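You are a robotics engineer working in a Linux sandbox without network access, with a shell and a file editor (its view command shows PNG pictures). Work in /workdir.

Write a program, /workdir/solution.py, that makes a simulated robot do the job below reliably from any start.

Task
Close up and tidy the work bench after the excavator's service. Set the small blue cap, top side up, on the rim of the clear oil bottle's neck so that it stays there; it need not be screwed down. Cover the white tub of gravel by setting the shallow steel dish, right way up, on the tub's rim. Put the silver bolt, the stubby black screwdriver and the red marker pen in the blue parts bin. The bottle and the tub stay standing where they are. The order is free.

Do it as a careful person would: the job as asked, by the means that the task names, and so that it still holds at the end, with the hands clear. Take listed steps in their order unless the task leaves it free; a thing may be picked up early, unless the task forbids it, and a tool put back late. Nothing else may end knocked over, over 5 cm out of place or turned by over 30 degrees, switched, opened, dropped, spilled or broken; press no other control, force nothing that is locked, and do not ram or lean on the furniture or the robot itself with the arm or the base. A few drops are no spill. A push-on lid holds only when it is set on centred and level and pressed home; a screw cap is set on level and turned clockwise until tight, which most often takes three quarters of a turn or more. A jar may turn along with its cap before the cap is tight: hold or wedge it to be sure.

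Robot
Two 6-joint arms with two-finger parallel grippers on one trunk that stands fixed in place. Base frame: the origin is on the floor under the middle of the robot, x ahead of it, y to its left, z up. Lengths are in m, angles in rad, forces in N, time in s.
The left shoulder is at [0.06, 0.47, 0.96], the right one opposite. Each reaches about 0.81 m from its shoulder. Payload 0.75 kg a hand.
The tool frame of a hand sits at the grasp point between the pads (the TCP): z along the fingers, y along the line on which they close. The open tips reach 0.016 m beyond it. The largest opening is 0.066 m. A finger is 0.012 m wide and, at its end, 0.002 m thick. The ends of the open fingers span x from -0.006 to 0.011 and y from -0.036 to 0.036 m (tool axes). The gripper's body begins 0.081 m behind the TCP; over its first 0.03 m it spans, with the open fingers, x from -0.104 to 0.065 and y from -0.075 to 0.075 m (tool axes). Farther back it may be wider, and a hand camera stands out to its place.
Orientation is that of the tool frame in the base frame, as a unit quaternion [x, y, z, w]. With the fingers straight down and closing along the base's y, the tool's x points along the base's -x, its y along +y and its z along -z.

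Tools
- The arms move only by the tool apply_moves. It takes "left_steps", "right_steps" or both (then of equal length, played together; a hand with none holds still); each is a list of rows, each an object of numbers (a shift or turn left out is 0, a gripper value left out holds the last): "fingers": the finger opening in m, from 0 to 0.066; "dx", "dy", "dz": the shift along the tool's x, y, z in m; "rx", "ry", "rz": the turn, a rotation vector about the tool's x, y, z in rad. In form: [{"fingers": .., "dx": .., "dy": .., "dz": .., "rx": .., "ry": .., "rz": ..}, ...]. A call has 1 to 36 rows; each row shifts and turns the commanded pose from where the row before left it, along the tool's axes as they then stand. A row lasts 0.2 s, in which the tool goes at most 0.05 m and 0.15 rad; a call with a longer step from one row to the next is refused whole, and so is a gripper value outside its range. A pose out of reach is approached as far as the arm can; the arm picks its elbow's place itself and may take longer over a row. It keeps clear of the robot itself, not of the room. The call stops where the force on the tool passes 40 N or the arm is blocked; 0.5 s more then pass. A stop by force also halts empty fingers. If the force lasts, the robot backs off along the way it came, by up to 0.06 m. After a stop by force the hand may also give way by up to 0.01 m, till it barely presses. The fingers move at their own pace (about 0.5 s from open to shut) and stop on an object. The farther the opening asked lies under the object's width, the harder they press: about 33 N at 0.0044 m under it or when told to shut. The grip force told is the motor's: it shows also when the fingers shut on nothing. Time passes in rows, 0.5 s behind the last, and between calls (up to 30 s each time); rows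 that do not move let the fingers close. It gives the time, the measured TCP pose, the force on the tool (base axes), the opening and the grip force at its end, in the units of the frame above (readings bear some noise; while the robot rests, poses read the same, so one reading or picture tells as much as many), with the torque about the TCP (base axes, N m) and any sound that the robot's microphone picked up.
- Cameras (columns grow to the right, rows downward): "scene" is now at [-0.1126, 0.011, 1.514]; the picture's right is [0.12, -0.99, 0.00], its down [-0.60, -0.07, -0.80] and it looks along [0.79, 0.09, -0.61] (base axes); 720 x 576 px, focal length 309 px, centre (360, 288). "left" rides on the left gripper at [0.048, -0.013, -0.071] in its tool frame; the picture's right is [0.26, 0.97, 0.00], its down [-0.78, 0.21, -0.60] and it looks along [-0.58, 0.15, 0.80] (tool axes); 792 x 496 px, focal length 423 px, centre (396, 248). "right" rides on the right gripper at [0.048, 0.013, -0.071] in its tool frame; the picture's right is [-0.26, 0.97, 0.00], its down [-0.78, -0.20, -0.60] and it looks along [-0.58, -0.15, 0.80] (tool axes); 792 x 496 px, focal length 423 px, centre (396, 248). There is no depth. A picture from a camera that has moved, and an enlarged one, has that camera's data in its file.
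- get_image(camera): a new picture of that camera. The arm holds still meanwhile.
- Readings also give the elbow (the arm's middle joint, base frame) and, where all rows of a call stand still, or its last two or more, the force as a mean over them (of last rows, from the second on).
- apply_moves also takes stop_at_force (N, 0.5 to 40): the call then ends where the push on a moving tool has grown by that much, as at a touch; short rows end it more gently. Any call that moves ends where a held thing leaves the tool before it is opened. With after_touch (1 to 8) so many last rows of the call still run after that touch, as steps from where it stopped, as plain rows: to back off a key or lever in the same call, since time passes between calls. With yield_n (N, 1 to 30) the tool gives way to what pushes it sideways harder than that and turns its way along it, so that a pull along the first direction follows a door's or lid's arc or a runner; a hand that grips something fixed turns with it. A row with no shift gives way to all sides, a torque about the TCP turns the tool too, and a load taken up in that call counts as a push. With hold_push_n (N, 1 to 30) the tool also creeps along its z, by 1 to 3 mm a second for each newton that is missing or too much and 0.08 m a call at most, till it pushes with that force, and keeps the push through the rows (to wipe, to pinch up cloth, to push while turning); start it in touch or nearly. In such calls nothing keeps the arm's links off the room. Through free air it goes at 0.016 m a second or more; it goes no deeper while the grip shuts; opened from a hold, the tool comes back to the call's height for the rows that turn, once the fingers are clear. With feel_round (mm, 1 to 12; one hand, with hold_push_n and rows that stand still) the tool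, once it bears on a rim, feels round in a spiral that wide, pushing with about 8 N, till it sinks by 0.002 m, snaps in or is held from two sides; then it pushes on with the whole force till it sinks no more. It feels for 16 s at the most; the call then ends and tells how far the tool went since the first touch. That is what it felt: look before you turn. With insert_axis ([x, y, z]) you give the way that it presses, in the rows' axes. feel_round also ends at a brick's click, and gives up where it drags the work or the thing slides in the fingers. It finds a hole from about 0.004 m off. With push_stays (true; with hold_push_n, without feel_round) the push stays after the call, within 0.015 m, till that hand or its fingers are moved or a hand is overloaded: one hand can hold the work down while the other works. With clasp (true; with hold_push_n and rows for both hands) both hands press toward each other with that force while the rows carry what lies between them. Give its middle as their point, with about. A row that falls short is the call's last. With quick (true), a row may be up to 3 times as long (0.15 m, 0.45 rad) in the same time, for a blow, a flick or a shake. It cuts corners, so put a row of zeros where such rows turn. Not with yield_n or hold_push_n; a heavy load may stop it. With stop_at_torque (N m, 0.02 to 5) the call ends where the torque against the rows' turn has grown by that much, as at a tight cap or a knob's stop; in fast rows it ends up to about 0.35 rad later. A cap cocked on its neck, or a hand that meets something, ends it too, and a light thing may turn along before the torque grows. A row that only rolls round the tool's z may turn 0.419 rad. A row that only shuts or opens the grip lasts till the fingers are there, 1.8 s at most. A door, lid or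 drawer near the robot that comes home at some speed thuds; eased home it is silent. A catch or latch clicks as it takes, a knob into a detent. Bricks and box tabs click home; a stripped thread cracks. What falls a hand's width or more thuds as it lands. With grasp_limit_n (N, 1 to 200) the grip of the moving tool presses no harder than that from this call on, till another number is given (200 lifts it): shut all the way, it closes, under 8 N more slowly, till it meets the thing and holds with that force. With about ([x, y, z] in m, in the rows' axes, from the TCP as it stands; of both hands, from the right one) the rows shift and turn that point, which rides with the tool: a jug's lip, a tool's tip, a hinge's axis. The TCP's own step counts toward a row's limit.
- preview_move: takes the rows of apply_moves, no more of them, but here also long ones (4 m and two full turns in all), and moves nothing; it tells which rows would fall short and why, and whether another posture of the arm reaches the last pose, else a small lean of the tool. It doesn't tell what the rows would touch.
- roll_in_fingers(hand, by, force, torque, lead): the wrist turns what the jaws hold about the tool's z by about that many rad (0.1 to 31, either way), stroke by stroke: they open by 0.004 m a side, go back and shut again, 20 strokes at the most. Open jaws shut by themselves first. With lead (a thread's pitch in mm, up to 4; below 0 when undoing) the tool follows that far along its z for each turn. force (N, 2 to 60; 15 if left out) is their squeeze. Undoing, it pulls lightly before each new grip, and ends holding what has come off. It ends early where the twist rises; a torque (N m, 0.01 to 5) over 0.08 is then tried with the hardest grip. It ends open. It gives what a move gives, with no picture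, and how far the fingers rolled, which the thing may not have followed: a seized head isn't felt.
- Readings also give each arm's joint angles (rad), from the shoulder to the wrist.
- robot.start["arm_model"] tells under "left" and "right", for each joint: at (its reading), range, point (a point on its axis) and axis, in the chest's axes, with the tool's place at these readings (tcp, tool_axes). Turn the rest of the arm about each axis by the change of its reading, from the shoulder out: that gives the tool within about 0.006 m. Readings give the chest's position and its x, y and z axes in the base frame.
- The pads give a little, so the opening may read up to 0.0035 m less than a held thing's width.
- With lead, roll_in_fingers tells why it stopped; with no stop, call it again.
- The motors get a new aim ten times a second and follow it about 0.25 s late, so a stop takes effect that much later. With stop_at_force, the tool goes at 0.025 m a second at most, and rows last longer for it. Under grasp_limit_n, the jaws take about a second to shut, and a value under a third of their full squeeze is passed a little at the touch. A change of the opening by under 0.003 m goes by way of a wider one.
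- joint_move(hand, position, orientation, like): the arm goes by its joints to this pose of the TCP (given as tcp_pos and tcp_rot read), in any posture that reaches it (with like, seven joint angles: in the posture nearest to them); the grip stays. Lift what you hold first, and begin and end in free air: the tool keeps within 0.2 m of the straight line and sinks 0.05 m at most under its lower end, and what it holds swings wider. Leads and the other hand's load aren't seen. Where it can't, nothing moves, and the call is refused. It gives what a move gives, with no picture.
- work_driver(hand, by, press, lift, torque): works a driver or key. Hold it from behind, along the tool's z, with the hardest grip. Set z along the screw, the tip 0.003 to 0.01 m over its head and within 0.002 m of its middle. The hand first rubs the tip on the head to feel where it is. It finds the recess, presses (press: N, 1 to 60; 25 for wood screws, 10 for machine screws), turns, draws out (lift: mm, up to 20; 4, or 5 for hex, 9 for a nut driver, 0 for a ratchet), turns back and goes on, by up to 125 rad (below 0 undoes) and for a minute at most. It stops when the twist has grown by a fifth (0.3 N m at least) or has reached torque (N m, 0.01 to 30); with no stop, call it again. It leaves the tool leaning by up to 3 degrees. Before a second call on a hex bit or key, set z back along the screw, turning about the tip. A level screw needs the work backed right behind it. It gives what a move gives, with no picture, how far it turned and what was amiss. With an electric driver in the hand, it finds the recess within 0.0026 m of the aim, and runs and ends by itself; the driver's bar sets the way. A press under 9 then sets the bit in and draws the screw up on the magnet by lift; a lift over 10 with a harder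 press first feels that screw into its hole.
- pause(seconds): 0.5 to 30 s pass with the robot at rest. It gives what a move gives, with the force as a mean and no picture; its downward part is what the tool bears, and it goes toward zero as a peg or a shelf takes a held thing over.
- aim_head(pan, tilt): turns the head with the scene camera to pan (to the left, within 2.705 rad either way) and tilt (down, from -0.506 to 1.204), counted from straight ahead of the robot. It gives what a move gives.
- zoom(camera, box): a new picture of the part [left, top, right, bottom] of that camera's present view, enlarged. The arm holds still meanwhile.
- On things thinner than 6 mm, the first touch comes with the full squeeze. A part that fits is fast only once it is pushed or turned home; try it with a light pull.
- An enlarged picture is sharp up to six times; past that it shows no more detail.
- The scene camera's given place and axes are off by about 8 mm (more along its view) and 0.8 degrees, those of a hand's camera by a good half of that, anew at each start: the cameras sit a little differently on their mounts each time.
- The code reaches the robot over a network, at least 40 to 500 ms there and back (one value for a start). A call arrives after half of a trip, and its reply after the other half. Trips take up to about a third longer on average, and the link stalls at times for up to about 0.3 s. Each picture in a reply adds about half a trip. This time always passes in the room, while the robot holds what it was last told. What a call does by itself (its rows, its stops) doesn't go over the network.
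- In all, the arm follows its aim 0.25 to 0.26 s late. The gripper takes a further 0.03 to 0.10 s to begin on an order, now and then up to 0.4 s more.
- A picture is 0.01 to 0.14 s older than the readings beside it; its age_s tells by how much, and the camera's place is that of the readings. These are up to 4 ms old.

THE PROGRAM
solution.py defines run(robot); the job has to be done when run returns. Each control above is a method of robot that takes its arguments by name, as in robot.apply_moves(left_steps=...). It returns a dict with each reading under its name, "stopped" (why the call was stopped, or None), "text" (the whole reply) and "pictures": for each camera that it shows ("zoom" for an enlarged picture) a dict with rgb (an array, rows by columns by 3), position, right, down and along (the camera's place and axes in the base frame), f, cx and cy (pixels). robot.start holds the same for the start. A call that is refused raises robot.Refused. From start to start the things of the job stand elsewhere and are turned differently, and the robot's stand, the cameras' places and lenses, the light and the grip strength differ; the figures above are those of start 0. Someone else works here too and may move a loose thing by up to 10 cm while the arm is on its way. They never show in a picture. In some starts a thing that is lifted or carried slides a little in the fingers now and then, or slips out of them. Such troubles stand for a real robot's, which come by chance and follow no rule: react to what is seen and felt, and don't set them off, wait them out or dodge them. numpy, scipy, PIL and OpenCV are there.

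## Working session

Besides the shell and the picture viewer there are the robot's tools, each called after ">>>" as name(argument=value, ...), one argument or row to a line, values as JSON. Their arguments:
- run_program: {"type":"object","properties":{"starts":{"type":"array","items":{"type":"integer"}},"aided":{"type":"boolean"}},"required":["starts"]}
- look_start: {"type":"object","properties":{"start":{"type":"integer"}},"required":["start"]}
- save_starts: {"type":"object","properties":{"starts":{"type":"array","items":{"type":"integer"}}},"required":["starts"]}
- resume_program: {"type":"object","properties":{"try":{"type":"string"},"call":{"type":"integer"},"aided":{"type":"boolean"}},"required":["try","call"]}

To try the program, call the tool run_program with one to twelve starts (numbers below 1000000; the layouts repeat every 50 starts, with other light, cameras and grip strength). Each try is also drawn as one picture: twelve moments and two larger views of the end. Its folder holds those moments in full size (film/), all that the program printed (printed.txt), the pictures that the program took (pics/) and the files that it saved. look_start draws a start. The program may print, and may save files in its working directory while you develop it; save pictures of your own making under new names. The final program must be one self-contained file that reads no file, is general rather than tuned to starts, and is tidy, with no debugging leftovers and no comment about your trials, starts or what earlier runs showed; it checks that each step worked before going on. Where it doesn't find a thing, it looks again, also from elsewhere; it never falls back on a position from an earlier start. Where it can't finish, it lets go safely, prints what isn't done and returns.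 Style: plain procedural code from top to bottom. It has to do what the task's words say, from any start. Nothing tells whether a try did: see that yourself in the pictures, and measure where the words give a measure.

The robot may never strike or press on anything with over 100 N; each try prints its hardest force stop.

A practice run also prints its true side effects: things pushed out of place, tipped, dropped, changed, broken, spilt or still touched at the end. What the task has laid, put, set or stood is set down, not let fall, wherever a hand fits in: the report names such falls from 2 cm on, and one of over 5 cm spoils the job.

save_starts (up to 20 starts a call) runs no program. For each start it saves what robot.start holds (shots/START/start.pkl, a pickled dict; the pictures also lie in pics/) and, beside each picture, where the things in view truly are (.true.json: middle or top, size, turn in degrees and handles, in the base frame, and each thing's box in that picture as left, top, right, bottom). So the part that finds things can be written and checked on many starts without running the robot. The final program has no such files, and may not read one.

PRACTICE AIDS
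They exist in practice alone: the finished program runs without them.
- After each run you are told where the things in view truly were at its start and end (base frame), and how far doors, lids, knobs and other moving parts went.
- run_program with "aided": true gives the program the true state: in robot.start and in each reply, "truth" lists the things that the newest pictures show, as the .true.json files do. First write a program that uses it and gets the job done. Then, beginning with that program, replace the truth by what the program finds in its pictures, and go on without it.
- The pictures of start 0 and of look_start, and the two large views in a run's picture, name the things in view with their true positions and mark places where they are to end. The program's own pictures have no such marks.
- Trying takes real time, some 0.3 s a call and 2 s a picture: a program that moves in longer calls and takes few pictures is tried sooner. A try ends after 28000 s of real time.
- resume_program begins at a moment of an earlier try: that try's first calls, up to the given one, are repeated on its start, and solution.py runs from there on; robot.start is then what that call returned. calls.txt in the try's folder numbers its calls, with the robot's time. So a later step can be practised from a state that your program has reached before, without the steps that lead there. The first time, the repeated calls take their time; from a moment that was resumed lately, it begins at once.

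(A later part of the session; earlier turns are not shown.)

```bash
cd /workdir/dev; cat parts/50_see.py parts/55_track.py
```

```text
# ---------------------------------------------------------------- finding things in pictures
# A thing is known by its outline and by spots of colour, given here in millimetres. A guessed pose
# is scored by how well both fit a picture; parts that are hidden count neither for nor against it.

BLUE, OTHER, RED, AMBER, WHITE, DARK, GLINT, BLACK, PLAIN = range(2, 11)
UNDECIDED = 0.3
PASS_MARK = {"bin": 0.27, "tub": 0.17, "dish": 0.25, "bottle": 0.15, "cap": 0.38,
             "marker": 0.35, "screwdriver": 0.17, "bolt": 0.2}


def hoop(height, radius, faces=(90, -90), count=20):
    """A round edge: points, tangents and the normals of its two faces, tilted up by these degrees."""
    outward = ring(1, 0, count)
    normals = [outward * np.cos(tilt) + [0, 0, np.sin(tilt)] for tilt in np.radians(faces)]
    return np.stack([ring(radius / 1000, height / 1000, count), np.cross([0, 0, 1], outward), *normals], 1)


def crease(start, end, faces=((0, 0, 1), (0, 0, -1)), count=5):
    """A straight edge, in the same form as a hoop."""
    points = np.linspace(start, end, 2 * count + 1)[1::2] / 1000
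    along = np.subtract(end, start) / length(np.subtract(end, start))
    return np.stack(np.broadcast_arrays(points, along, *np.array(faces)), 1)


def looks(grain, edges, flanks, spots, lying=False):
    """Flanks are (height, radius, height, radius, count). Spots are (colour, x, y, z, way toward the camera)."""
    sides = [(*point, (r1 - r0) / (h1 - h0)) for h0, r0, h1, r1, count in flanks
             for point in np.linspace((h0, r0), (h1, r1), count) / 1000]
    return SimpleNamespace(edges=np.vstack(edges).astype(np.float32), sides=np.float32(sides).reshape(-1, 3),
                           colours=np.array(spots)[:, 0].astype(int), spots=np.float32(spots)[:, 1:] / 1000,
                           grain=grain / 1000, frame=spin(Y, np.pi / 2 * lying))


def bin_looks(a=115.5, b=72.5, a0=112.5, b0=70.5, top=125):
    down = (0, 0, -1)
    edges = [crease((-a, -b, top), (-a, b, top), count=9), crease((111, -60, 63.5), (111, 60, 63.5), count=9)]
    for side in (1, -1):
        edges += [crease((-a, side * b, top), (a, side * b, top), count=12),
                  crease((-a0, side * b0, 0), (a0, side * b0, 0), (down, (0, side, 0)), 8),
                  crease((side * a0, -b0, 0), (side * a0, b0, 0), (down, (side, 0, 0)))]
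        edges += [crease((end * a0, side * b0, 0), (end * a, side * b, top), ((end, 0, 0), (0, side, 0)))
                  for end in (1, -1)]
    spots = [(BLUE, x, y, z, 0) for x in (-100, 0, 100) for y, z in ((-68, 110), (68, 110), (-60, 15), (60, 15))]
    return looks(8, edges, [], [(BLUE, 0, 0, 40, 0), (BLUE, -110, 0, 110, 0)] + spots)


TOP, BOTTOM, BAND = (0, 90), (0, -90), (0, 0)
LOOKS = {
    "bin": bin_looks(),
    "tub": looks(5, [hoop(85, 58.4, count=40), hoop(0, 49.7, BOTTOM, 24)], [(10, 51.3, 75, 57, 5)],
                 [(WHITE, 0, 0, *spot) for spot in ((70, 0), (25, 52), (55, 55), (80, -50))]),
    "dish": looks(5, [hoop(41.5, 74.9, count=48), hoop(14, 62.3, (155, 155), 28), hoop(10.5, 63, (-20, -20), 32)], [],
                  [(WHITE, 0, 0, *spot) for spot in ((30, 0), (14, -40), (30, -68), (42, 50))]
                  + [(WHITE, *point, 0) for point in ring(55, 40, 4)]),
    "bottle": looks(3, [hoop(171.6, 17.1, count=24), hoop(188, 14, count=6), hoop(5, 33, BOTTOM, 12)],
                    [(15, 32.7, 110, 32.7, 6), (140, 28, 160, 18, 2)],
                    [(AMBER, 0, 0, *spot) for spot in ((100, 0), (90, -15), (12, 32))]
                    + [(BLUE, 0, 0, 171, 16), (BLUE, 0, 0, 171, 15)]),
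    "cap": looks(3, [hoop(15.7, 16.6, TOP, 28), hoop(0, 16.5, BOTTOM, 28)], [(4, 17.2, 12, 17.2, 2)],
                 [(BLUE, 0, 0, 16, 0), (BLUE, 0, 0, 6, 16)] + [(BLUE, *point, 0) for point in ring(11, 16, 4)]
                 + [(OTHER, *point, 0) for point in ring(32, 8, 4)]),
    "marker": looks(4, [hoop(-67.5, 7.8, BOTTOM, 10), hoop(-59.7, 8.5, BAND, 10), hoop(18.8, 8.7, BAND, 10),
                        hoop(67.7, 7, TOP, 10)], [(-56, 8.5, 14, 8.5, 9), (26, 8.8, 62, 9.2, 5)],
                    [(WHITE, 0, 0, place, 8.5) for place in (0, -25, -50, 12)]
                    + [(RED, 0, 0, place, 8.5) for place in (-64, 26, 44, 60)], lying=True),
    "screwdriver": looks(3, [hoop(-43.2, 15, BAND, 14), hoop(3.1, 12.9, TOP, 14), hoop(32.4, 1.5, BAND, 4)],
                         [(-40, 17.6, -22, 17.5, 5), (-17, 16.5, -8, 14.2, 3), (9, 1.7, 30, 1.7, 4), (36, 2.2, 43, 1.6, 2)],
                         [(DARK, 0, 0, place, 13) for place in (-4, -15, -26, -37)]
                         + [(GLINT, 0, 0, 19, 0), (GLINT, 0, 0, 28, 0), (BLACK, 0, 0, 39, 0)], lying=True),
    "bolt": looks(2.5, [hoop(-28.3, 8.4, BOTTOM, 12), hoop(-21.8, 8.4, TOP, 12), hoop(29.1, 4, TOP, 8)],
                  [(-16, 3.3, 25, 3.3, 9)],
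                  [(GLINT, 0, 0, place, 0) for place in (0, -14, 12, 23)]
                  + [(PLAIN, 6, y, place, 0) for y, place in ((-17, 5), (17, 5), (0, 48), (0, -50))], lying=True)}


def ramp(values, low, high):
    return np.clip((values - low) / (high - low), 0, 1)


def screen(world, view, name):
    """For each pixel, how far away the nearest arm part or other thing is."""
    solids = [carried(pose, solid) for other, pose in world.things.items() if other != name
              for solid in (BIN_WALLS if other == "bin" else [HULLS[other]])]
    for hand, (joints, gap) in view.postures.items():
        arm = world.arms[hand]
        tool = true_tool(arm, joints)
        finger = np.vstack([FINGER, FINGER_ROOT]) + [0, gap / 2, 0]
        solids += [carried(tool, finger), carried(tool, finger * [1, -1, 1])]
        if arm is not view.arm:
            solids += [carried(tool, part) for part in HAND_PARTS]
            solids += [carried(frame, LINK) for frame in arm_frames(hand, joints + arm.error[:6])[:2]]
    depth = np.full(view.rgb.shape[:2], 9, np.float32)
    for points in sorted(solids, key=lambda points: -length(points.mean(0) - view.pose[:3, 3])):
        ahead = points[(points - view.pose[:3, 3]) @ view.pose[:3, Z] > 0.004]
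        if len(ahead) > 2:
            corners = np.clip(project(view, ahead), -9999, 9999).round().astype(np.int32)
            cv2.fillConvexPoly(depth, cv2.convexHull(corners), float(length(points.mean(0) - view.pose[:3, 3])))
    return cv2.copyMakeBorder(cv2.erode(depth, np.ones((3, 3)))[1:-1, 1:-1], 1, 1, 1, 1, cv2.BORDER_CONSTANT, value=0)


def window(world, view, name, points, grain):
    """The part of a view round these points at about a grain to the pixel, with maps of edges and colours."""
    distance = length(points - view.pose[:3, 3])
    ahead = (points - view.pose[:3, 3]) @ view.pose[:3, Z] > 0.3 * distance
    if not ahead.any():
        return None
    scale = min(np.median(distance[ahead]) / (view.f * grain), 1.0)
    pixels = project(view, points[ahead])
    low, high = np.clip([pixels.min(0) - 9 / scale, pixels.max(0) + 9 / scale], 0, view.rgb.shape[1::-1]).astype(int)
    if np.min(high - low) * scale < 16:
        return None
    if view.bench is None:
        view.bench = bench_colour(view, view.arm.bench if view.arm else world.bench)
    part = SimpleNamespace(**vars(view))
    part.rgb = cv2.resize(view.rgb[low[1]:high[1], low[0]:high[0]], None, fx=scale, fy=scale, interpolation=cv2.INTER_AREA)
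    part.f, part.centre = view.f * scale, (view.centre - low + 0.5) * scale - 0.5
    part.depth = screen(world, part, name)
    colour = np.log(cv2.GaussianBlur(part.rgb.astype(np.float32), (0, 0), 0.6) + 8) - np.float32(view.bench)
    across, down = cv2.Sobel(colour, -1, 1, 0) / 8, cv2.Sobel(colour, -1, 0, 1) / 8
    xx, yy, xy = (cv2.transform(term, np.ones((1, 3)) / 3) for term in (across * across, down * down, across * down))
    energy = xx + yy
    norm = np.sqrt((energy + 1e-7) * (cv2.dilate(energy, np.ones((5, 5))) + 0.025 ** 2))
    red, green, blue = cv2.split(colour)
    light, warmth = (red + green + blue) / 3, red - blue
    relief = light - cv2.GaussianBlur(light, (0, 0), max(4, 0.003 / grain))
    neutral = 1 - ramp(np.abs(warmth - 0.05), 0.17, 0.3)
    part.maps = {0: (xx - yy) / norm, 1: 2 * xy / norm,
                 BLUE: ramp(-warmth, 0.08, 0.3),
                 OTHER: 1 - ramp(-warmth, 0.08, 0.3),
                 RED: ramp(red - np.maximum(green, blue), 0.2, 0.45),
                 AMBER: ramp(warmth, 0.12, 0.25) * (1 - ramp(red - green, 0.3, 0.45)),
                 WHITE: neutral * np.maximum(ramp(warmth, 0, 0.08) * ramp(light, -0.45, -0.2), ramp(light, 0.15, 0.35)),
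                 DARK: neutral * ramp(warmth, 0, 0.08) * ramp(-light, 0.05, 0.25),
                 GLINT: neutral * ramp(relief, 0.03, 0.17),
                 BLACK: ramp(-relief, 0.08, 0.3),
                 PLAIN: 1 - ramp(np.sqrt(energy), 0.03, 0.08)}
    return part


def evidence(name, view, poses, edges=True):
    """How well each pose fits a window by colour and by outline (above 0 is in favour), and the share in sight."""
    model = LOOKS[name]
    local = (np.linalg.inv(view.pose) @ poses @ model.frame).astype(np.float32)
    eye = -np.einsum("nij,ni->nj", local[:, :3, :3], local[:, :3, 3])
    away = np.maximum(length(eye[:, :2]), 1e-3)[:, None, None]
    toward = eye[:, None] * np.float32([1, 1, 0]) / away

    def lookup(points):
        seen = carried(local, points)
        pixels = np.float32(view.centre) + np.float32(view.f) * seen[..., :2] / np.maximum(seen[..., 2:], 1e-3)
        return seen, pixels, sample(view.depth, pixels) > length(seen)

    _, pixels, visible = lookup(model.spots[:, :3] + toward * model.spots[:, 3:])
    fit = np.zeros(visible.shape)
    for colour in set(model.colours):
        fit[:, model.colours == colour] = sample(view.maps[colour], pixels[:, model.colours == colour])
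    colour_score = np.mean((fit - 0.5) * visible, 1)
    DEBUG[5:] = [pixels, fit, visible]
    if not edges:
        return colour_score, visible.mean(1), None
    points, tangents = (np.broadcast_to(model.edges[:, k], (len(poses), len(model.edges), 3)) for k in (0, 1))
    facing = np.maximum(*(eye @ model.edges[:, k].T - np.sum(model.edges[:, 0] * model.edges[:, k], 1)
                          for k in (2, 3))) > 0
    height, radius, slope = model.sides.T[..., None]
    lean = np.clip((radius + slope * (eye[:, None, 2:] - height)) / away, -1, 1)
    upward = np.float32([0, 0, 1])
    for side in (1, -1):
        outward = lean * toward + side * np.sqrt(1 - lean ** 2) * np.cross(upward, toward)
        points = np.concatenate([points, outward * radius + upward * height], 1)
        tangents = np.concatenate([tangents, outward * slope + upward], 1)
        facing = np.concatenate([facing, np.abs(lean[..., 0]) < 1], 1)
    seen, pixels, visible = lookup(points)
    tangents = tangents @ np.swapaxes(local[:, :3, :3], 1, 2)
    u, v = (tangents[..., k] * seen[..., Z] - tangents[..., Z] * seen[..., k] for k in (X, Y))
    fit = -(sample(view.maps[0], pixels) * (u * u - v * v) + sample(view.maps[1], pixels) * 2 * u * v) / (u * u + v * v + 1e-12)
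    share = (visible & facing) / np.maximum(facing.sum(1, keepdims=True), 1)
    DEBUG[:5] = [pixels, 0, fit, visible & facing, points]
    return colour_score, share.sum(1), np.sum((np.maximum(fit, 0) - UNDECIDED) * share, 1)


DEBUG = [0] * 8


def widened(points, margin):
    return (points[:, None] + margin * np.vstack([np.eye(3), -np.eye(3)[:2]])).reshape(-1, 3)


def windows(world, views, name, pose, margin, grain):
    points = widened(carried(pose, HULLS[name]), margin)
    return [part for part in (window(world, view, name, points, grain) for view in views) if part]


def score(name, parts, poses, colour_weight=0.5):
    total = np.zeros(len(poses))
    for part in parts:
        colour, _, outline = evidence(name, part, poses)
        total += outline + colour_weight * colour
    return total


def refine(world, name, views, pose, spread, grains=(0.003, 0.0015, 0.0008), pivot=np.eye(4)):
    """The best pose near this one; spread is how far it may be off, in the axes of the pivot."""
    spread = np.array(spread, float)
    step, width = np.zeros(6), spread.copy()
    back = np.linalg.inv(pivot)
    for grain in grains:
        parts = windows(world, views, name, pose @ pivot @ nudge(step) @ back, 0.005 + 3 * width[:3].max(), grain)
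        for _ in range(3):
            steps = step + width * world.random.normal(size=(160, 6)) * (np.arange(160) > 0)[:, None]
            fit = score(name, parts, pose @ pivot @ nudge(steps) @ back, colour_weight=0.1)
            fit -= 0.004 * np.sum((steps / (spread + 1e-9)) ** 2, 1)
            best = steps[np.argsort(-fit)[:12]]
            step, width = best[:4].mean(0), 0.7 * best.std(0) + 0.3 * width
    return pose @ pivot @ nudge(step) @ back


def merit(world, name, views, pose):
    """By how much a pose fits better than it has to, and how many whole views of the thing that rests on."""
    total = share = 0.0
    for part in windows(world, views, name, pose, 0.02, LOOKS[name].grain / 3):
        colour, seen, outline = evidence(name, part, pose[None])
        total, share = total + outline[0] + 0.5 * colour[0], share + seen[0]
    return total - PASS_MARK[name] * share, share


def level_spread(name, spread):
    return spread * np.array([1, 1, 0, 0, 0, (name not in ROUND) / HULLS[name][:, X].max()])


def slide(world, name, views, pose, spread):
    """Refine the pose of a thing that lies or stands still: it can only shift sideways and turn."""
    grain = LOOKS[name].grain
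    grains = [max(spread, grain / 2), max(spread / 2, grain / 3), grain / 4]
    return refine(world, name, views, pose, level_spread(name, spread), grains, np.linalg.inv(resting(name)))


def support(world, places):
    """The height of what a small thing would lie on at these places."""
    return BENCH + BIN_FLOOR * over_bin(world, shift(*places.T))


def laid_down(world, name, poses):
    """How a thing will lie once it is let go from each of these poses."""
    places = shift(*poses[:, :2, 3].T, support(world, poses[:, :3, 3]))
    return places @ spin(Z, np.arctan2(poses[:, 1, X], poses[:, 0, X])) @ resting(name)


def room_to_lie(world, name, poses):
    return clearance(world, carried(poses, HULLS[name]), (name, "bin"), None)


def distinct(poses, apart, count):
    """The first few poses that differ from each other in place or heading."""
    kept = []
    while len(poses) and len(kept) < count:
        kept.append(poses[0])
        poses = poses[(length(poses[:, :3, 3] - poses[0, :3, 3]) > apart) | (poses[:, :3, X] @ poses[0, :3, X] < 0.8)]
    return np.array(kept)


def guesses(world, name, view, around, reach):
    """The few poses within reach of a point that fit this view best."""
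    model, step, size = LOOKS[name], 1.3 * LOOKS[name].grain, HULLS[name].max(0)
    places = lattice(*(np.arange(max(middle - reach, low), min(middle + reach, high), step)
                       for middle, (low, high) in zip(around, BENCH_SPAN)), BENCH).reshape(-1, 3)
    places = places[shows_bench(view, places)]
    coarse, fine = (window(world, view, name, widened(places[::11], size.max()), grain)
                    for grain in (model.grain, model.grain / 2))
    if coarse is None:
        return []
    if name in GOALS:
        places[:, Z] = support(world, places)
    keys = places + carried(resting(name) @ model.frame, model.spots[:1, :3])
    pixels = project(coarse, keys)
    places = places[(sample(coarse.maps[model.colours[0]], pixels) > 0.3)
                    & (sample(coarse.depth, pixels) > length(keys - view.pose[:3, 3]))]
    if not len(places):
        return []
    turns = 1 if name in ROUND else int(4 * size[X] / model.grain)
    poses = shift(*places.T)[:, None] @ (spin(Z, np.arange(turns) * 2 * np.pi / turns) @ resting(name))
    poses = poses.reshape(-1, 4, 4)
    colours = [evidence(name, coarse, batch, False)[0] for batch in np.array_split(poses, len(poses) // 20000 + 1)]
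    poses = poses[np.argsort(-np.concatenate(colours))[:8000]]
    poses = distinct(poses[np.argsort(-score(name, [coarse], poses))], 2 * step, 100)
    jitter = world.random.normal(size=(60, 6)) * level_spread(name, 0.6 * step)
    poses = (poses[:, None] @ (np.linalg.inv(resting(name)) @ nudge(jitter) @ resting(name))).reshape(-1, 4, 4)
    return distinct(poses[np.argsort(-score(name, [fine], poses))], 4 * step, 3)


# ---------------------------------------------------------------- keeping track of the things
# world.things holds the last known poses; world.lost names the things that are no longer there.

def in_bin(world, name):
    pose = world.things[name]
    held = any(arm.load == name for arm in world.arms.values())
    return name != "bin" and not held and pose[2, 3] < BENCH + BIN_HEIGHT and over_bin(world, pose)


def seat_of(world, base):
    return shift(*world.things[base][:3, 3]) @ shift(z=SEAT_HEIGHT[base])


def bases_under(world, name):
    return [base for base in SEAT_HEIGHT if base in world.things
            and length(world.things[name][:3, 3] - seat_of(world, base)[:3, 3]) < 0.04]


def is_done(world, name):
    base = GOALS[name]
    if name in world.lost or base not in world.things:
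        return False
    if base == "bin":
        return in_bin(world, name)
    pose = world.things[name]
    aside, above, tilt = SEAT_TOLERANCE[name]
    offset = pose[:3, 3] - seat_of(world, base)[:3, 3]
    return length(offset[:2]) < aside and abs(offset[Z]) < above and pose[2, Z] > np.cos(tilt)


def settle_on(world, name, pose):
    """Take a thing's new pose; what is in the bin goes with it."""
    if name == "bin" and name in world.things:
        for other in [other for other in GOALS if other in world.things and in_bin(world, other)]:
            world.things[other] = pose @ np.linalg.inv(world.things[name]) @ world.things[other]
    world.things[name] = pose
    world.lost.discard(name)


def best_guess(world, name, views, poses):
    """The best of these rough poses after refining them, and its merit."""
    marks = np.array([merit(world, name, views, pose) for pose in poses]).reshape(-1, 2)
    ratings = marks[:, 0] / np.maximum(marks[:, 1], 0.5)
    poses = [slide(world, name, views, pose, LOOKS[name].grain)
             for pose, rating in zip(poses, ratings) if rating > ratings.max() - 0.2]
    return max(((pose, merit(world, name, views, pose)[0]) for pose in poses),
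               key=lambda pair: pair[1], default=(np.eye(4), -np.inf))


def search(world, name, views, least=0.15):
    """Look for a thing all over the bench, in one view after the other, and check it against all."""
    for view in views:
        pose, mark = best_guess(world, name, views, guesses(world, name, view, (0.5, 0.0), 1.0))
        if mark > least:
            settle_on(world, name, pose)
            return


def best_of(world, name, views, options):
    """Of pairs of a pose and a handicap, the pose that fits best after its handicap."""
    return max(options, key=lambda option: merit(world, name, views, option[0])[0] - option[1])[0]


def track(world, name, views, closely):
    """Check that a thing is still in its place, or else follow it to a place near by."""
    pose = world.things[name]
    mark, share = merit(world, name, views, pose)
    if not closely and (share < 0.45 or mark > 0.1 * share or in_bin(world, name)):
        return
    if share > 0.2:
        options = [(pose, 0), (slide(world, name, views, pose, 0.001), 0.015),
                   (slide(world, name, views, pose, 0.7 * LOOKS[name].grain), 0.08)]
        if name in GOALS and bases_under(world, name):
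            spread = [0.003, 0.003, 0.004, 0.1, 0.1, 0]
            options += [(refine(world, name, views, shift(z=rise) @ pose, spread), 0.08) for rise in (0, 0.007)]
        pose = best_of(world, name, views, options)
        mark, share = merit(world, name, views, pose)
    stowed = name in GOALS and GOALS[name] == "bin" and is_done(world, name)
    nearby = [guess for view in views for guess in guesses(world, name, view, pose[:2, 3], 0.125)]
    other, other_mark = best_guess(world, name, views, nearby)
    if other_mark > max(mark + 0.15, 0.25 if stowed and not over_bin(world, other) else 0.08):
        settle_on(world, name, other)
    elif mark > (0.08 if name in world.lost else -0.15 * share):
        settle_on(world, name, pose)
    elif mark < -0.1 - 0.8 * PASS_MARK[name] * share and not stowed:
        world.lost.add(name)


def track_load(world, arm, views):
    """Measure how the held thing lies in the fingers; it may have shifted or swung."""
    name, tool = arm.load, tool_now(arm)
    pivot = np.linalg.inv(arm.load_pose) @ shift(x=PAD_MIDDLE, z=0.008)
    pose = tool @ arm.load_pose
    if name == "dish":
        spread, widths = [0.003, 0.001, 0.002, 0.05, 0.08, 0.05], ((0.3, 0.005), (1.0, 0.02), (2.0, 0.05))
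    else:
        spread, widths = [0.003, 0.001, 0.002, 0.015, 0.08, 0.02], ((0.3, 0.02), (1.3, 0.09))
    options = [(refine(world, name, views, pose, np.multiply(spread, wider), pivot=pivot), handicap)
               for wider, handicap in widths]
    if name in ("marker", "bolt") and merit(world, name, views, pose)[0] < -0.05:
        slides, swings = lattice(np.linspace(-0.012, 0.012, 7), np.linspace(-2.5, 2.5, 61)).reshape(-1, 2).T
        swung = pose @ pivot @ spin(Y, swings) @ np.linalg.inv(pivot) @ shift(x=slides)
        best = swung[score(name, windows(world, views, name, pose, 0.12, 0.003), swung).argmax()]
        pivot = np.linalg.inv(best) @ tool @ shift(x=PAD_MIDDLE, z=0.008)
        options.append((refine(world, name, views, best, spread, pivot=pivot), 0.25))
    world.things[name] = best_of(world, name, views, [(pose, 0)] + options)
    arm.load_pose = np.linalg.inv(tool) @ world.things[name]


def look(world, arm, name):
    """Picture a thing from the hand and from the head, and bring all that is in sight up to date."""
    hand = hand_view(world, arm)
    register(world, hand, 8)
    if arm.load:
        world.things[arm.load] = tool_now(arm) @ arm.load_pose
    points = np.vstack([widened(carried(world.things[name], HULLS[name]), 0.11),
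                        widened(tool_now(arm)[None, :3, 3], 0.06)])
    views = [scene_close_up(world, points), hand]
    if arm.load:
        track_load(world, arm, views)
    for other in LOOKS:
        if other in world.things and other != arm.load and (other == name or other not in world.lost):
            track(world, other, views, other == name)
    if name in world.lost:
        raise Setback(f"the {name} is not where it was expected")
```

```bash
cd /workdir/dev; cat tail_log.py; cat rng.sh; cat final.py; cat plantest.py; ls /workdir /workdir/dev; ls /workdir/runs 2>/dev/null | tail -30
```

```text
# ======== development tail: logging only
import pickle, time
np.set_printoptions(precision=1, suppress=True, linewidth=200)
LOG = []; TRUTH = {}; FRESH = []; CLOCK = [0.0]; NOTES = open('notes.txt', 'w'); COUNT = [0]; T0 = [0]
def note(*a, loud=False):
    s = f'[{COUNT[0]} t={CLOCK[0]:.0f} c={time.process_time() - T0[0]:.0f}] ' + ' '.join(f'{x:.2f}' if isinstance(x, float) else str(x) for x in a)
    NOTES.write(s + '\n'); NOTES.flush()
    if loud: _print(s, flush=True)
_print = print
def print(*a): note(*a, loud=True)
class Spy:
    def __init__(s, r): s.r = r; s.start = r.start; s.Refused = r.Refused; s.take(r.start)
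    def take(s, rep):
        if rep.get('pictures'):
            FRESH[:] = rep.get('truth', [])
            for t in FRESH: TRUTH[t['name']] = t
        CLOCK[0] = rep.get('time', CLOCK[0])
    def __getattr__(s, k):
        def f(**kw):
            rep = getattr(s.r, k)(**kw); s.take(rep); COUNT[0] += 1
            t = rep.get('text', '')
            if 'sound' in t or 'heard' in t or rep.get('stopped'): note('   TEXT', rep.get('stopped'), [l[:120] for l in t.split('\n') if 'sound' in l or 'heard' in l])
            return rep
        return f
PENDING = []
def keep(world, tag):
    for view, truth, fresh, n in PENDING:
        d = dict(vars(view)); d['rgb'] = cv2.imencode('.png', view.rgb, [cv2.IMWRITE_PNG_COMPRESSION, 1])[1]
        d['arm'] = view.arm and view.arm.hand
        d.update(scene_given=world.scene_given, scene_error=world.scene_error, tag=tag, n=n, truth=truth, fresh=fresh, things=dict(world.things), before=dict(BEFORE), lost=set(world.lost), scene_bench=getattr(world, 'bench', None),
                 arms={h: dict(joints=view.postures[h][0], gap=view.postures[h][1], load=a.load, load_pose=a.load_pose, error=a.error, mount=a.mount, bench=a.bench) for h, a in world.arms.items()})
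        LOG.append(d)
    PENDING.clear()
BEFORE = {}
def wrap(name, after=None, before=None):
    f = globals()[name]
    def g(*a, **k):
        if before: before(*a, **k)
        r = None
        try:
            r = f(*a, **k); return r
        finally:
            if after: after(r, *a, **k)
    globals()[name] = g
def pend(v, *a):
    if v is not None: PENDING.append((v, dict(TRUTH), [t['name'] for t in FRESH], COUNT[0]))
for _n in ('hand_view', 'scene_close_up', 'bench_view'): wrap(_n, pend)
def tr(n):
    return next((t for t in TRUTH.values() if NAMES.get(t['name']) == n), None)
def centre(n, p): return (p @ shift(z=0 if n in RESTING else HULLS[n][:, 2].max() / 2))[:3, 3]
def err(w, n):
    t = tr(n)
    return '' if t is None else f"err {(centre(n, w.things[n]) - t['centre']) * 1000} z {t['centre'][2] * 1000:.0f} tilt {t['tilt']}"
def after_look(r, w, arm, name):
    views = [p[0] for p in PENDING]; keep(w, name)
    s = ''
    for n in dict.fromkeys([name] + [arm.load] * bool(arm.load)):
        R = [merit(w, n, [v], w.things[n]) for v in views]
        st = step_between(BEFORE[n], w.things[n]) if n != arm.load else step_between(BEFORE['lp'], arm.load_pose)
        s += f' | {n} ' + ' '.join('%.2f/%.1f' % x for x in R) + f' moved {length(st[:3]) * 1000:.1f}mm {np.degrees(length(st[3:])):.0f}d ' + err(w, n)
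    for n in w.things:
        if n not in (name, arm.load) and n in BEFORE and apart(BEFORE[n], w.things[n]) > 0.004: s += f' | ALSO {n} {length((BEFORE[n] - w.things[n])[:3, 3]) * 1000:.0f}mm ' + err(w, n)
    note('  look', len(LOG) - 2, 'tcp', (tool_now(arm)[:3, 3] * 1000).round(), 'gap %.1f' % (arm.gap * 1000), s, w.lost or '')
def before_look(w, arm, name): BEFORE.clear(); BEFORE.update(w.things, lp=arm.load_pose)
wrap('look', after_look, before_look)
wrap('survey', lambda r, w: keep(w, 'survey'))
wrap('take_stock', lambda r, w: (keep(w, 'stock'), note('stock', w.lost, {n: bool(is_done(w, n)) for n in GOALS})))
wrap('search', lambda r, w, n, views, *a: note(' search', n, n in w.lost and 'LOST' or '%.2f/%.1f ' % merit(w, n, views, w.things[n]) + err(w, n)))
wrap('plan_move', lambda p, w, n, lim: note('PLAN', n, *((p.arm.hand, p.site, 'g%d' % [g is p.grip for g in GRIPS[n]].index(True), 'cost', float(p.cost), 'worst', float(p.worst), 'lean', np.degrees(np.arccos(-(w.things[n] @ p.tool)[2, 2])).round()) if p else ('NONE', sorted((round(float(q.worst), 2), round(float(q.cost), 1), int(q.terms.argmax())) for q in w.tried)[:4]))))
wrap('plan_draw', lambda p, w, n, lim: note('DRAW for', n, p and (p.arm.hand, p.draw[:2, 3] * 1000)))
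wrap('settle', lambda r, w, arm, tool, *a: note('    settle', step_between(tool, tool_now(arm))[:3] * 1000))
wrap('set_fingers', lambda r, w, arm, gap: note('    fingers', '%.1f -> %.1f' % (gap * 1000, arm.gap * 1000)))
_run = run
def run(robot):
    T0[0] = time.process_time(); t1 = time.time()
    try:
        _run(Spy(robot))
    finally:
        pickle.dump(LOG, open('log.pkl', 'wb')); print('end: real', round(time.time() - t1), 'views', len(LOG))
#!/bin/bash
# rng.sh run fromcall tocall [width]
sed 's/  */ /g; s/\[ /[/g; s/ \]/]/g; s/ c=[0-9]*//; s/ t=[0-9]*//; s/stopped in row.*passed its limit/LIMIT/; s/(the readings.*//' /workdir/runs/$1/notes.txt | awk -F'[][]' -v a=$2 -v b=$3 '$2+0>=a && $2+0<=b' | cut -c1-${4:-200}
exec(open('/workdir/dev/replay.py').read())
import os
# last true state of each thing, in the bin's frame
for run in [os.path.basename(p) for pat in sys.argv[1:] for p in sorted(glob.glob('/workdir/runs/'+pat))]:
    v=readlog(run)[-1]; B=np.linalg.inv(true_pose(tr(v,'bin'))); s=run
    for n in ('marker','screwdriver','bolt'):
        p=carried(B,np.array([tr(v,n)['centre']]))[0]; s+=' %s%s'%(n[0],'ok' if abs(p[0])<.11 and abs(p[1])<.07 and p[2]<.03 else ' BAD %s'%p)
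    for a,b in (('dish','tub'),('cap','bottle')):
        d=np.subtract(tr(v,a)['centre'],tr(v,b)['centre'])*1000; s+=' | %s %.0f z%.0f t%s'%(a,length(d[:2]),d[2],tr(v,a)['tilt'])
    print(s)
exec(open('/workdir/dev/load.py').read())
from layouts import truth
s=pickle.load(open('/workdir/shots/0/start.pkl','rb'))
np.set_printoptions(precision=1)
for n in eval(sys.argv[1]):
    w=SimpleNamespace(things=true_things(truth(n).values()),random=np.random.default_rng(n),arms={h:new_arm(h,s) for h in HANDS},second_legs={},bin_drawn=False); t0=time.time(); line=f'{n:2d}'
    w.lost=set(LOOKS)-set(w.things)
    if len(sys.argv)>2:
        for a in w.arms.values(): a.error=np.r_[w.random.normal(size=9)*ARM_SPREAD[:9],np.zeros(6)]
    w.free_area=ConvexHull(np.vstack([carried(p,HULLS[k])[:,:2] for k,p in w.things.items()]))
    tries=dict.fromkeys(LOOKS,0)
    while (p:=next_plan(w,tries)):
        name=p.name; line+=f' | {name[:4]}'
        if name=='bin':
            settle_on(w,'bin',p.draw@w.things['bin']); w.bin_drawn=True; line+=f' DRAW{(p.draw[:2,3]*1000).round()}'; continue
        e=set_down_pose(w,p.arm,name,p.grip,p.held,p.site,p.ending)[0]
        line+=f' {p.arm.hand[0]}{p.cost:.1f}'+('g%d'%[g is p.grip for g in GRIPS[name]].index(True)).replace('g0','')+('>' if p.site=='bench' else '')+(f' W{p.worst:.2f}' if p.worst>1.03 else '')
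        if p.site not in SEAT_HEIGHT:
            f=laid_down(w,name,e); line+=f' f{(e-f)[0,2,3]*1000:.0f}'+'S'*int(room_to_lie(w,name,f)[0]<0); e=f
        w.things[name]=e[0]
    print(line,'LEFT'*any(not is_done(w,k) for k in GOALS),f'{time.time()-t0:.0f}s',flush=True)
/workdir:
dev
pics
runs
shots
solution.py
start0

/workdir/dev:
aligned.pkl
anchor.py
anchor2.py
ba.pkl
ba.py
ba2.pkl
binview.py
build.sh
cache1.py
capstat.py
chk0.py
collect.py
edit.py
errmodel.py
final.py
find1.py
find2.py
fit1.py
fit2.py
fit3.py
fit4.py
fit5.py
geo.py
griptest.py
handgrid.py
kin.py
lag.py
layouts.py
load.py
loadstat.py
loadtest.py
loc1.py
look1.py
maskview.py
ortho1.py
ov.py
parts
plantest.py
probe_state.pkl
profiles.py
reg.py
replay.py
rng.sh
routetest.py
sheet.py
show.sh
stress.py
survey_design.py
tail_capx.py
tail_lag.py
tail_log.py
tail_probe.py
tail_survey.py
tail_truth.py
tips0.py
truthworld.py
026_start70
026_start72
026_start73
026_start74
026_start75
026_start76
026_start77
026_start81
026_start82
026_start83
027_start52
027_start67
027_start69
027_start71
027_start78
027_start79
027_start80
027_start84
027_start85
027_start86
027_start87
027_start88
028_start102
028_start119
028_start133
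028_start138
028_start52
028_start69
028_start88
028_start89
```

```bash
cd /workdir/dev; ./rng.sh 028_start138 60 260 170
```

```text
[60] look 23 tcp [689. 291. 1062.] gap 19.0 | bin 0.03/0.1 0.29/0.8 moved 0.0mm 0d err [-2.2 -8.8 0.5] z 962 tilt 0 | marker 0.04/0.2 0.09/0.5 moved 1.3mm 2d err [2.1 -7.
[64] settle [2.7 -0.7 3.4]
[66] look 25 tcp [698. 293. 929.] gap 19.0 | bin 0.02/0.0 0.16/0.6 moved 0.7mm 0d err [-1.5 -8.7 0.5] z 962 tilt 0 | marker 0.07/0.2 0.00/0.0 moved 0.0mm 0d err [1.4 -7.9
[66] settle [0.7 0.1 -0.4]
[67] fingers 29.0 -> 28.5
[71] look 27 tcp [698. 289. 984.] gap 28.5 | marker -0.01/0.0 0.00/0.0 moved 0.0mm 0d err [3.4 -6.9 1.] z 913 tilt 18 
[71] PLAN screwdriver left bin g0 cost 3.98 worst 0.96 lean 17.00
[72] fingers 45.0 -> 44.8
[76] look 29 tcp [434. 304. 1051.] gap 44.8 | screwdriver 0.00/0.2 0.30/1.0 moved 0.6mm 1d err [0.1 -7.2 -3.] z 916 tilt 0 
[79] settle [-0.3 -1.1 1.]
[81] look 31 tcp [438. 306. 949.] gap 44.8 | screwdriver 0.00/0.4 0.21/0.8 moved 0.0mm 0d err [0.1 -7.2 -3.] z 916 tilt 0 
[81] settle [-0.2 -1.2 1.2]
[84] look 33 tcp [437. 306. 929.] gap 44.8 | screwdriver 0.00/0.5 0.14/0.5 moved 0.0mm 0d err [0.1 -7.2 -3.] z 916 tilt 0 
[85] settle [-1. 0.3 -1.]
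[86] fingers 0.0 -> 34.0
[89] look 35 tcp [433. 304. 942.] gap 34.0 | bin 0.00/0.0 0.17/0.5 moved 1.5mm 0d err [-2.2 -10. 0.5] z 962 tilt 0 | screwdriver -0.04/0.4 0.13/0.4 moved 1.5mm 1d err [0.
[93] look 37 tcp [675. 292. 1072.] gap 34.0 | bin 0.03/0.0 0.32/0.8 moved 1.1mm 0d err [-3. -9.3 0.5] z 962 tilt 0 | screwdriver -0.15/0.4 -0.00/0.1 moved 0.0mm 0d err [0
[94] settle [1.6 -0. 3.2]
[96] look 39 tcp [661. 277. 941.] gap 34.0 | bin 0.02/0.0 0.17/0.7 moved 0.0mm 0d err [-3. -9.3 0.5] z 962 tilt 0 | screwdriver -0.17/0.4 0.00/0.0 moved 0.0mm 0d err [-1.
[96] settle [-1.5 0.2 -0.6]
[97] fingers 45.0 -> 45.0
[99] TEXT LIMIT at 40 N 
[99] Setback: the left arm was stopped: LIMIT at 40 N 
[100] fingers 45.0 -> 45.0
[101] PLAN bolt left bin g0 cost 3.93 worst 1.00 lean 25.00
[102] fingers 19.5 -> 19.2
[103] TEXT LIMIT at 40 N 
[103] Setback: the left arm was stopped: LIMIT at 40 N 
[104] fingers 19.5 -> 19.2
[105] PLAN bolt left bin g1 cost 4.33 worst 0.75 lean 13.00
[106] fingers 26.0 -> 26.0
[107] TEXT LIMIT at 40 N 
[107] Setback: the left arm was stopped: LIMIT at 40 N 
[108] fingers 26.0 -> 26.0
[109] PLAN bolt left bin g4 cost 5.70 worst 0.98 lean 23.00
[110] fingers 31.5 -> 31.1
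[111] TEXT LIMIT at 40 N 
[111] Setback: the left arm was stopped: LIMIT at 40 N 
[112] fingers 31.5 -> 31.1
[113] PLAN bolt left bin g1 cost 4.17 worst 0.80 lean 16.00
[114] fingers 26.0 -> 26.1
[115] TEXT LIMIT at 40 N 
[115] Setback: the left arm was stopped: LIMIT at 40 N 
[116] fingers 26.0 -> 26.1
[117] PLAN bolt left bin g0 cost 6.32 worst 1.03 lean 27.00
[118] fingers 19.5 -> 19.1
[119] TEXT LIMIT at 40 N 
[119] Setback: the left arm was stopped: LIMIT at 40 N 
[120] fingers 19.5 -> 19.1
[121] PLAN bolt left bin g1 cost 4.71 worst 0.97 lean 31.00
[122] fingers 26.0 -> 26.3
[125] look 41 tcp [486. 72. 1038.] gap 26.3 | bolt 0.03/0.0 0.15/0.8 moved 0.0mm 0d err [-2.2 -8.5 -1.7] z 909 tilt 0 
[126] settle [0.2 -0.1 0.2]
[128] look 43 tcp [487. 71. 948.] gap 26.3 | bolt 0.19/1.0 0.00/0.1 moved 0.4mm 0d err [-1.9 -8.8 -1.7] z 909 tilt 0 
[128] settle [1. 0.5 1.2]
[131] look 45 tcp [489. 66. 925.] gap 26.3 | bolt 0.23/1.0 -0.00/0.1 moved 0.5mm 0d err [-1.4 -8.7 -1.7] z 909 tilt 0 
[132] settle [1. 0.5 0.1]
[133] fingers 0.0 -> 15.9
[136] look 47 tcp [489. 64. 941.] gap 15.9 | bin -0.00/0.0 0.25/0.8 moved 0.0mm 0d err [-3. -9.3 0.5] z 962 tilt 0 | bolt 0.01/0.1 0.00/0.0 moved 0.0mm 0d err [-3.1 -4.6 
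[139] look 49 tcp [709. 337. 1071.] gap 15.8 | bin -0.01/0.1 0.28/0.8 moved 0.0mm 0d err [-3. -9.3 0.5] z 962 tilt 0 | bolt -0.03/0.1 0.00/0.0 moved 0.0mm 0d err [0.8 -12
[140] settle [0.6 0.8 -1.1]
[142] look 51 tcp [690. 337. 946.] gap 15.8 | bin -0.01/0.0 0.18/0.7 moved 0.0mm 0d err [-3. -9.3 0.5] z 962 tilt 0 | bolt 0.03/0.1 0.00/0.0 moved 0.0mm 0d err [-1.4 -10.
[143] settle [-0.6 -0. 0.9]
[144] fingers 26.0 -> 25.9
[148] look 53 tcp [695. 332. 988.] gap 25.9 | bolt 0.11/0.7 -0.02/0.1 moved 3.0mm 2d err [1.2 -10. -0.7] z 913 tilt 0 
[148] PLAN dish left tub g0 cost 2.96 worst 1.02 lean 47.00
[149] fingers 26.0 -> 25.9
[152] look 55 tcp [594. 66. 1046.] gap 25.9 | dish 0.15/0.4 0.14/0.7 moved 0.0mm 0d err [-1.1 -9.5 0.] z 921 tilt 0 
[153] settle [1.6 -1.4 -0.8]
[155] look 57 tcp [598. 67. 962.] gap 25.9 | dish 0.08/0.4 0.01/0.3 moved 0.0mm 0d err [-1.1 -9.5 0.] z 921 tilt 0 
[155] settle [1.7 -1.5 -0.7]
[158] look 59 tcp [605. 70. 937.] gap 25.9 | dish 0.06/0.3 0.02/0.3 moved 0.0mm 0d err [-1.1 -9.5 0.] z 921 tilt 0 
[159] settle [0.3 0.7 0.2]
[160] fingers 0.0 -> 3.3
[163] look 61 tcp [604. 74. 940.] gap 3.3 | tub 0.00/0.0 0.46/1.0 moved 0.0mm 0d err [-3.7 -8.5 -0.5] z 943 tilt 0 | dish 0.03/0.1 -0.02/0.3 moved 2.5mm 2d err [-1. -10.6
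[163] Setback: the dish cannot be set down there with this grip.
[166] look 63 tcp [597. 76. 966.] gap 3.3 | tub 0.00/0.0 0.45/1.0 moved 0.0mm 0d err [-3.7 -8.5 -0.5] z 943 tilt 0 | dish 0.03/0.2 0.02/0.3 moved 6.8mm 4d err [-0.3 -11. 
[169] look 65 tcp [488. -42. 1053.] gap 3.3 | tub 0.03/0.2 0.47/1.0 moved 0.8mm 0d err [-2.9 -8.4 -0.5] z 943 tilt 0 | dish 0.02/0.2 0.04/0.3 moved 0.8mm 2d err [-2.5 -9.
[169] Setback: the dish cannot be set down there with this grip.
[172] look 67 tcp [488. -36. 1080.] gap 3.3 | dish 0.02/0.1 0.10/0.5 moved 3.8mm 3d err [-3.4 -8.9 -1.4] z 1080 tilt 16 
[175] look 69 tcp [591. 96. 1035.] gap 3.3 | dish 0.02/0.1 -0.00/0.3 moved 0.7mm 0d err [-1.4 -9.8 -1.5] z 1028 tilt 8 
[176] settle [1.2 1.3 -1.5]
[178] look 71 tcp [593. 91. 947.] gap 3.3 | dish 0.02/0.1 0.00/0.2 moved 1.6mm 2d err [-1.5 -9.4 -0.3] z 936 tilt 2 
[179] settle [0.1 -0.9 0.5]
[180] fingers 26.0 -> 25.9
[184] look 73 tcp [586. 84. 986.] gap 25.9 | dish 0.11/0.5 0.03/0.4 moved 0.0mm 0d err [-1.4 -9.4 0.] z 921 tilt 0 
[184] PLAN dish left tub g0 cost 3.12 worst 1.02 lean 47.00
[185] fingers 26.0 -> 25.9
[187] settle [0.6 0.3 -0.4]
[189] look 75 tcp [583. 84. 961.] gap 25.9 | dish 0.07/0.4 0.01/0.1 moved 1.0mm 0d err [-0.5 -9.7 0.] z 921 tilt 0 
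[189] settle [0.3 0.9 -1.]
[192] look 77 tcp [589. 87. 937.] gap 25.9 | dish 0.06/0.3 -0.01/0.2 moved 0.0mm 0d err [-0.5 -9.7 0.] z 921 tilt 0 
[193] settle [0.2 0.1 -0.7]
[194] fingers 0.0 -> 2.7
[197] look 79 tcp [591. 91. 942.] gap 2.7 | tub 0.00/0.0 0.46/1.0 moved 0.0mm 0d err [-2.9 -8.4 -0.5] z 943 tilt 0 | dish 0.03/0.1 -0.01/0.2 moved 2.6mm 2d err [-0.8 -9.2
[197] Setback: the dish cannot be set down there with this grip.
[200] look 81 tcp [591. 83. 967.] gap 2.7 | tub 0.00/0.0 0.45/1.0 moved 0.0mm 0d err [-2.9 -8.4 -0.5] z 943 tilt 0 | dish 0.02/0.1 0.02/0.2 moved 0.5mm 1d err [-0.6 -9.8 
[200] Setback: the dish cannot be set down there with this grip.
[203] look 83 tcp [591. 84. 994.] gap 2.7 | dish 0.02/0.1 0.02/0.3 moved 0.0mm 0d err [-1.2 -9.3 -0.4] z 977 tilt 5 
[205] settle [1.5 -1.3 -1.2]
[207] look 85 tcp [615. 98. 948.] gap 2.7 | dish 0.03/0.1 0.03/0.3 moved 0.0mm 0d err [-0.7 -9.5 0.3] z 935 tilt 1 
[208] settle [-1.3 -0.2 2.3]
[210] look 87 tcp [610. 93. 943.] gap 2.7 | dish 0.03/0.1 -0.00/0.3 moved 0.0mm 0d err [-1.1 -9.7 0.8] z 929 tilt 1 
[211] settle [0.7 -0.3 -0.2]
[212] fingers 26.0 -> 25.6
[216] look 89 tcp [596. 85. 1007.] gap 25.6 | dish 0.13/0.4 0.07/0.6 moved 0.0mm 0d err [-1.6 -9.5 0.] z 921 tilt 0 
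[216] PLAN dish left tub g0 cost 3.03 worst 1.02 lean 47.00
[217] fingers 26.0 -> 25.6
[219] settle [1.2 -1.2 -1.1]
[221] look 91 tcp [601. 80. 961.] gap 25.6 | dish 0.04/0.4 0.00/0.2 moved 0.0mm 0d err [-1.6 -9.5 0.] z 921 tilt 0 
[221] settle [0.3 -0.8 -0.8]
[224] look 93 tcp [606. 83. 937.] gap 25.6 | dish 0.04/0.3 0.01/0.2 moved 0.0mm 0d err [-1.6 -9.5 0.] z 921 tilt 0 
[228] settle [0.8 -0.3 -0.3]
[229] fingers 0.0 -> 4.9
[232] look 95 tcp [604. 86. 938.] gap 4.8 | tub 0.00/0.0 0.47/1.0 moved 0.0mm 0d err [-2.9 -8.4 -0.5] z 943 tilt 0 | dish 0.02/0.1 0.04/0.3 moved 1.2mm 3d err [-1.4 -8.9 
[232] Setback: the dish cannot be set down there with this grip.
[235] look 97 tcp [597. 80. 964.] gap 4.8 | tub 0.00/0.0 0.47/1.0 moved 0.0mm 0d err [-2.9 -8.4 -0.5] z 943 tilt 0 | dish 0.03/0.1 0.01/0.3 moved 0.0mm 0d err [-1.4 -9. -
[235] Setback: the dish cannot be set down there with this grip.
[238] look 99 tcp [596. 81. 989.] gap 4.8 | dish 0.02/0.1 0.01/0.3 moved 0.0mm 0d err [-1.6 -9.7 -0.2] z 975 tilt 5 
[241] look 101 tcp [463. 420. 1040.] gap 4.8 | dish 0.03/0.1 0.21/0.6 moved 0.9mm 1d err [1.6 -9.3 1.] z 1026 tilt 1 
[243] settle [0.6 0.6 1.2]
[245] look 103 tcp [463. 412. 946.] gap 4.8 | dish 0.01/0.1 0.20/0.6 moved 0.2mm 0d err [0.6 -8.2 0.7] z 931 tilt 0 
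[246] settle [0.3 -0.2 -0.4]
[247] fingers 26.0 -> 25.7
[251] look 105 tcp [454. 407. 988.] gap 25.7 | dish 0.09/0.4 0.19/0.6 moved 0.9mm 0d err [0.5 -9.3 0.] z 921 tilt 0 
[251] PLAN dish left tub g0 cost 3.03 worst 1.02 lean 47.00
[252] fingers 26.0 -> 25.7
[255] look 107 tcp [500. 448. 994.] gap 25.7 | dish 0.03/0.4 0.18/0.9 moved 1.1mm 0d err [0.5 -8.1 0.] z 921 tilt 0 
[256] settle [2.6 0.4 -0.4]
[258] look 109 tcp [549. 510. 962.] gap 25.7 | dish 0.05/0.5 0.17/0.9 moved 0.8mm 0d err [1.2 -8.5 0.] z 921 tilt 0 
[258] settle [1.9 0.2 -0.9]
```

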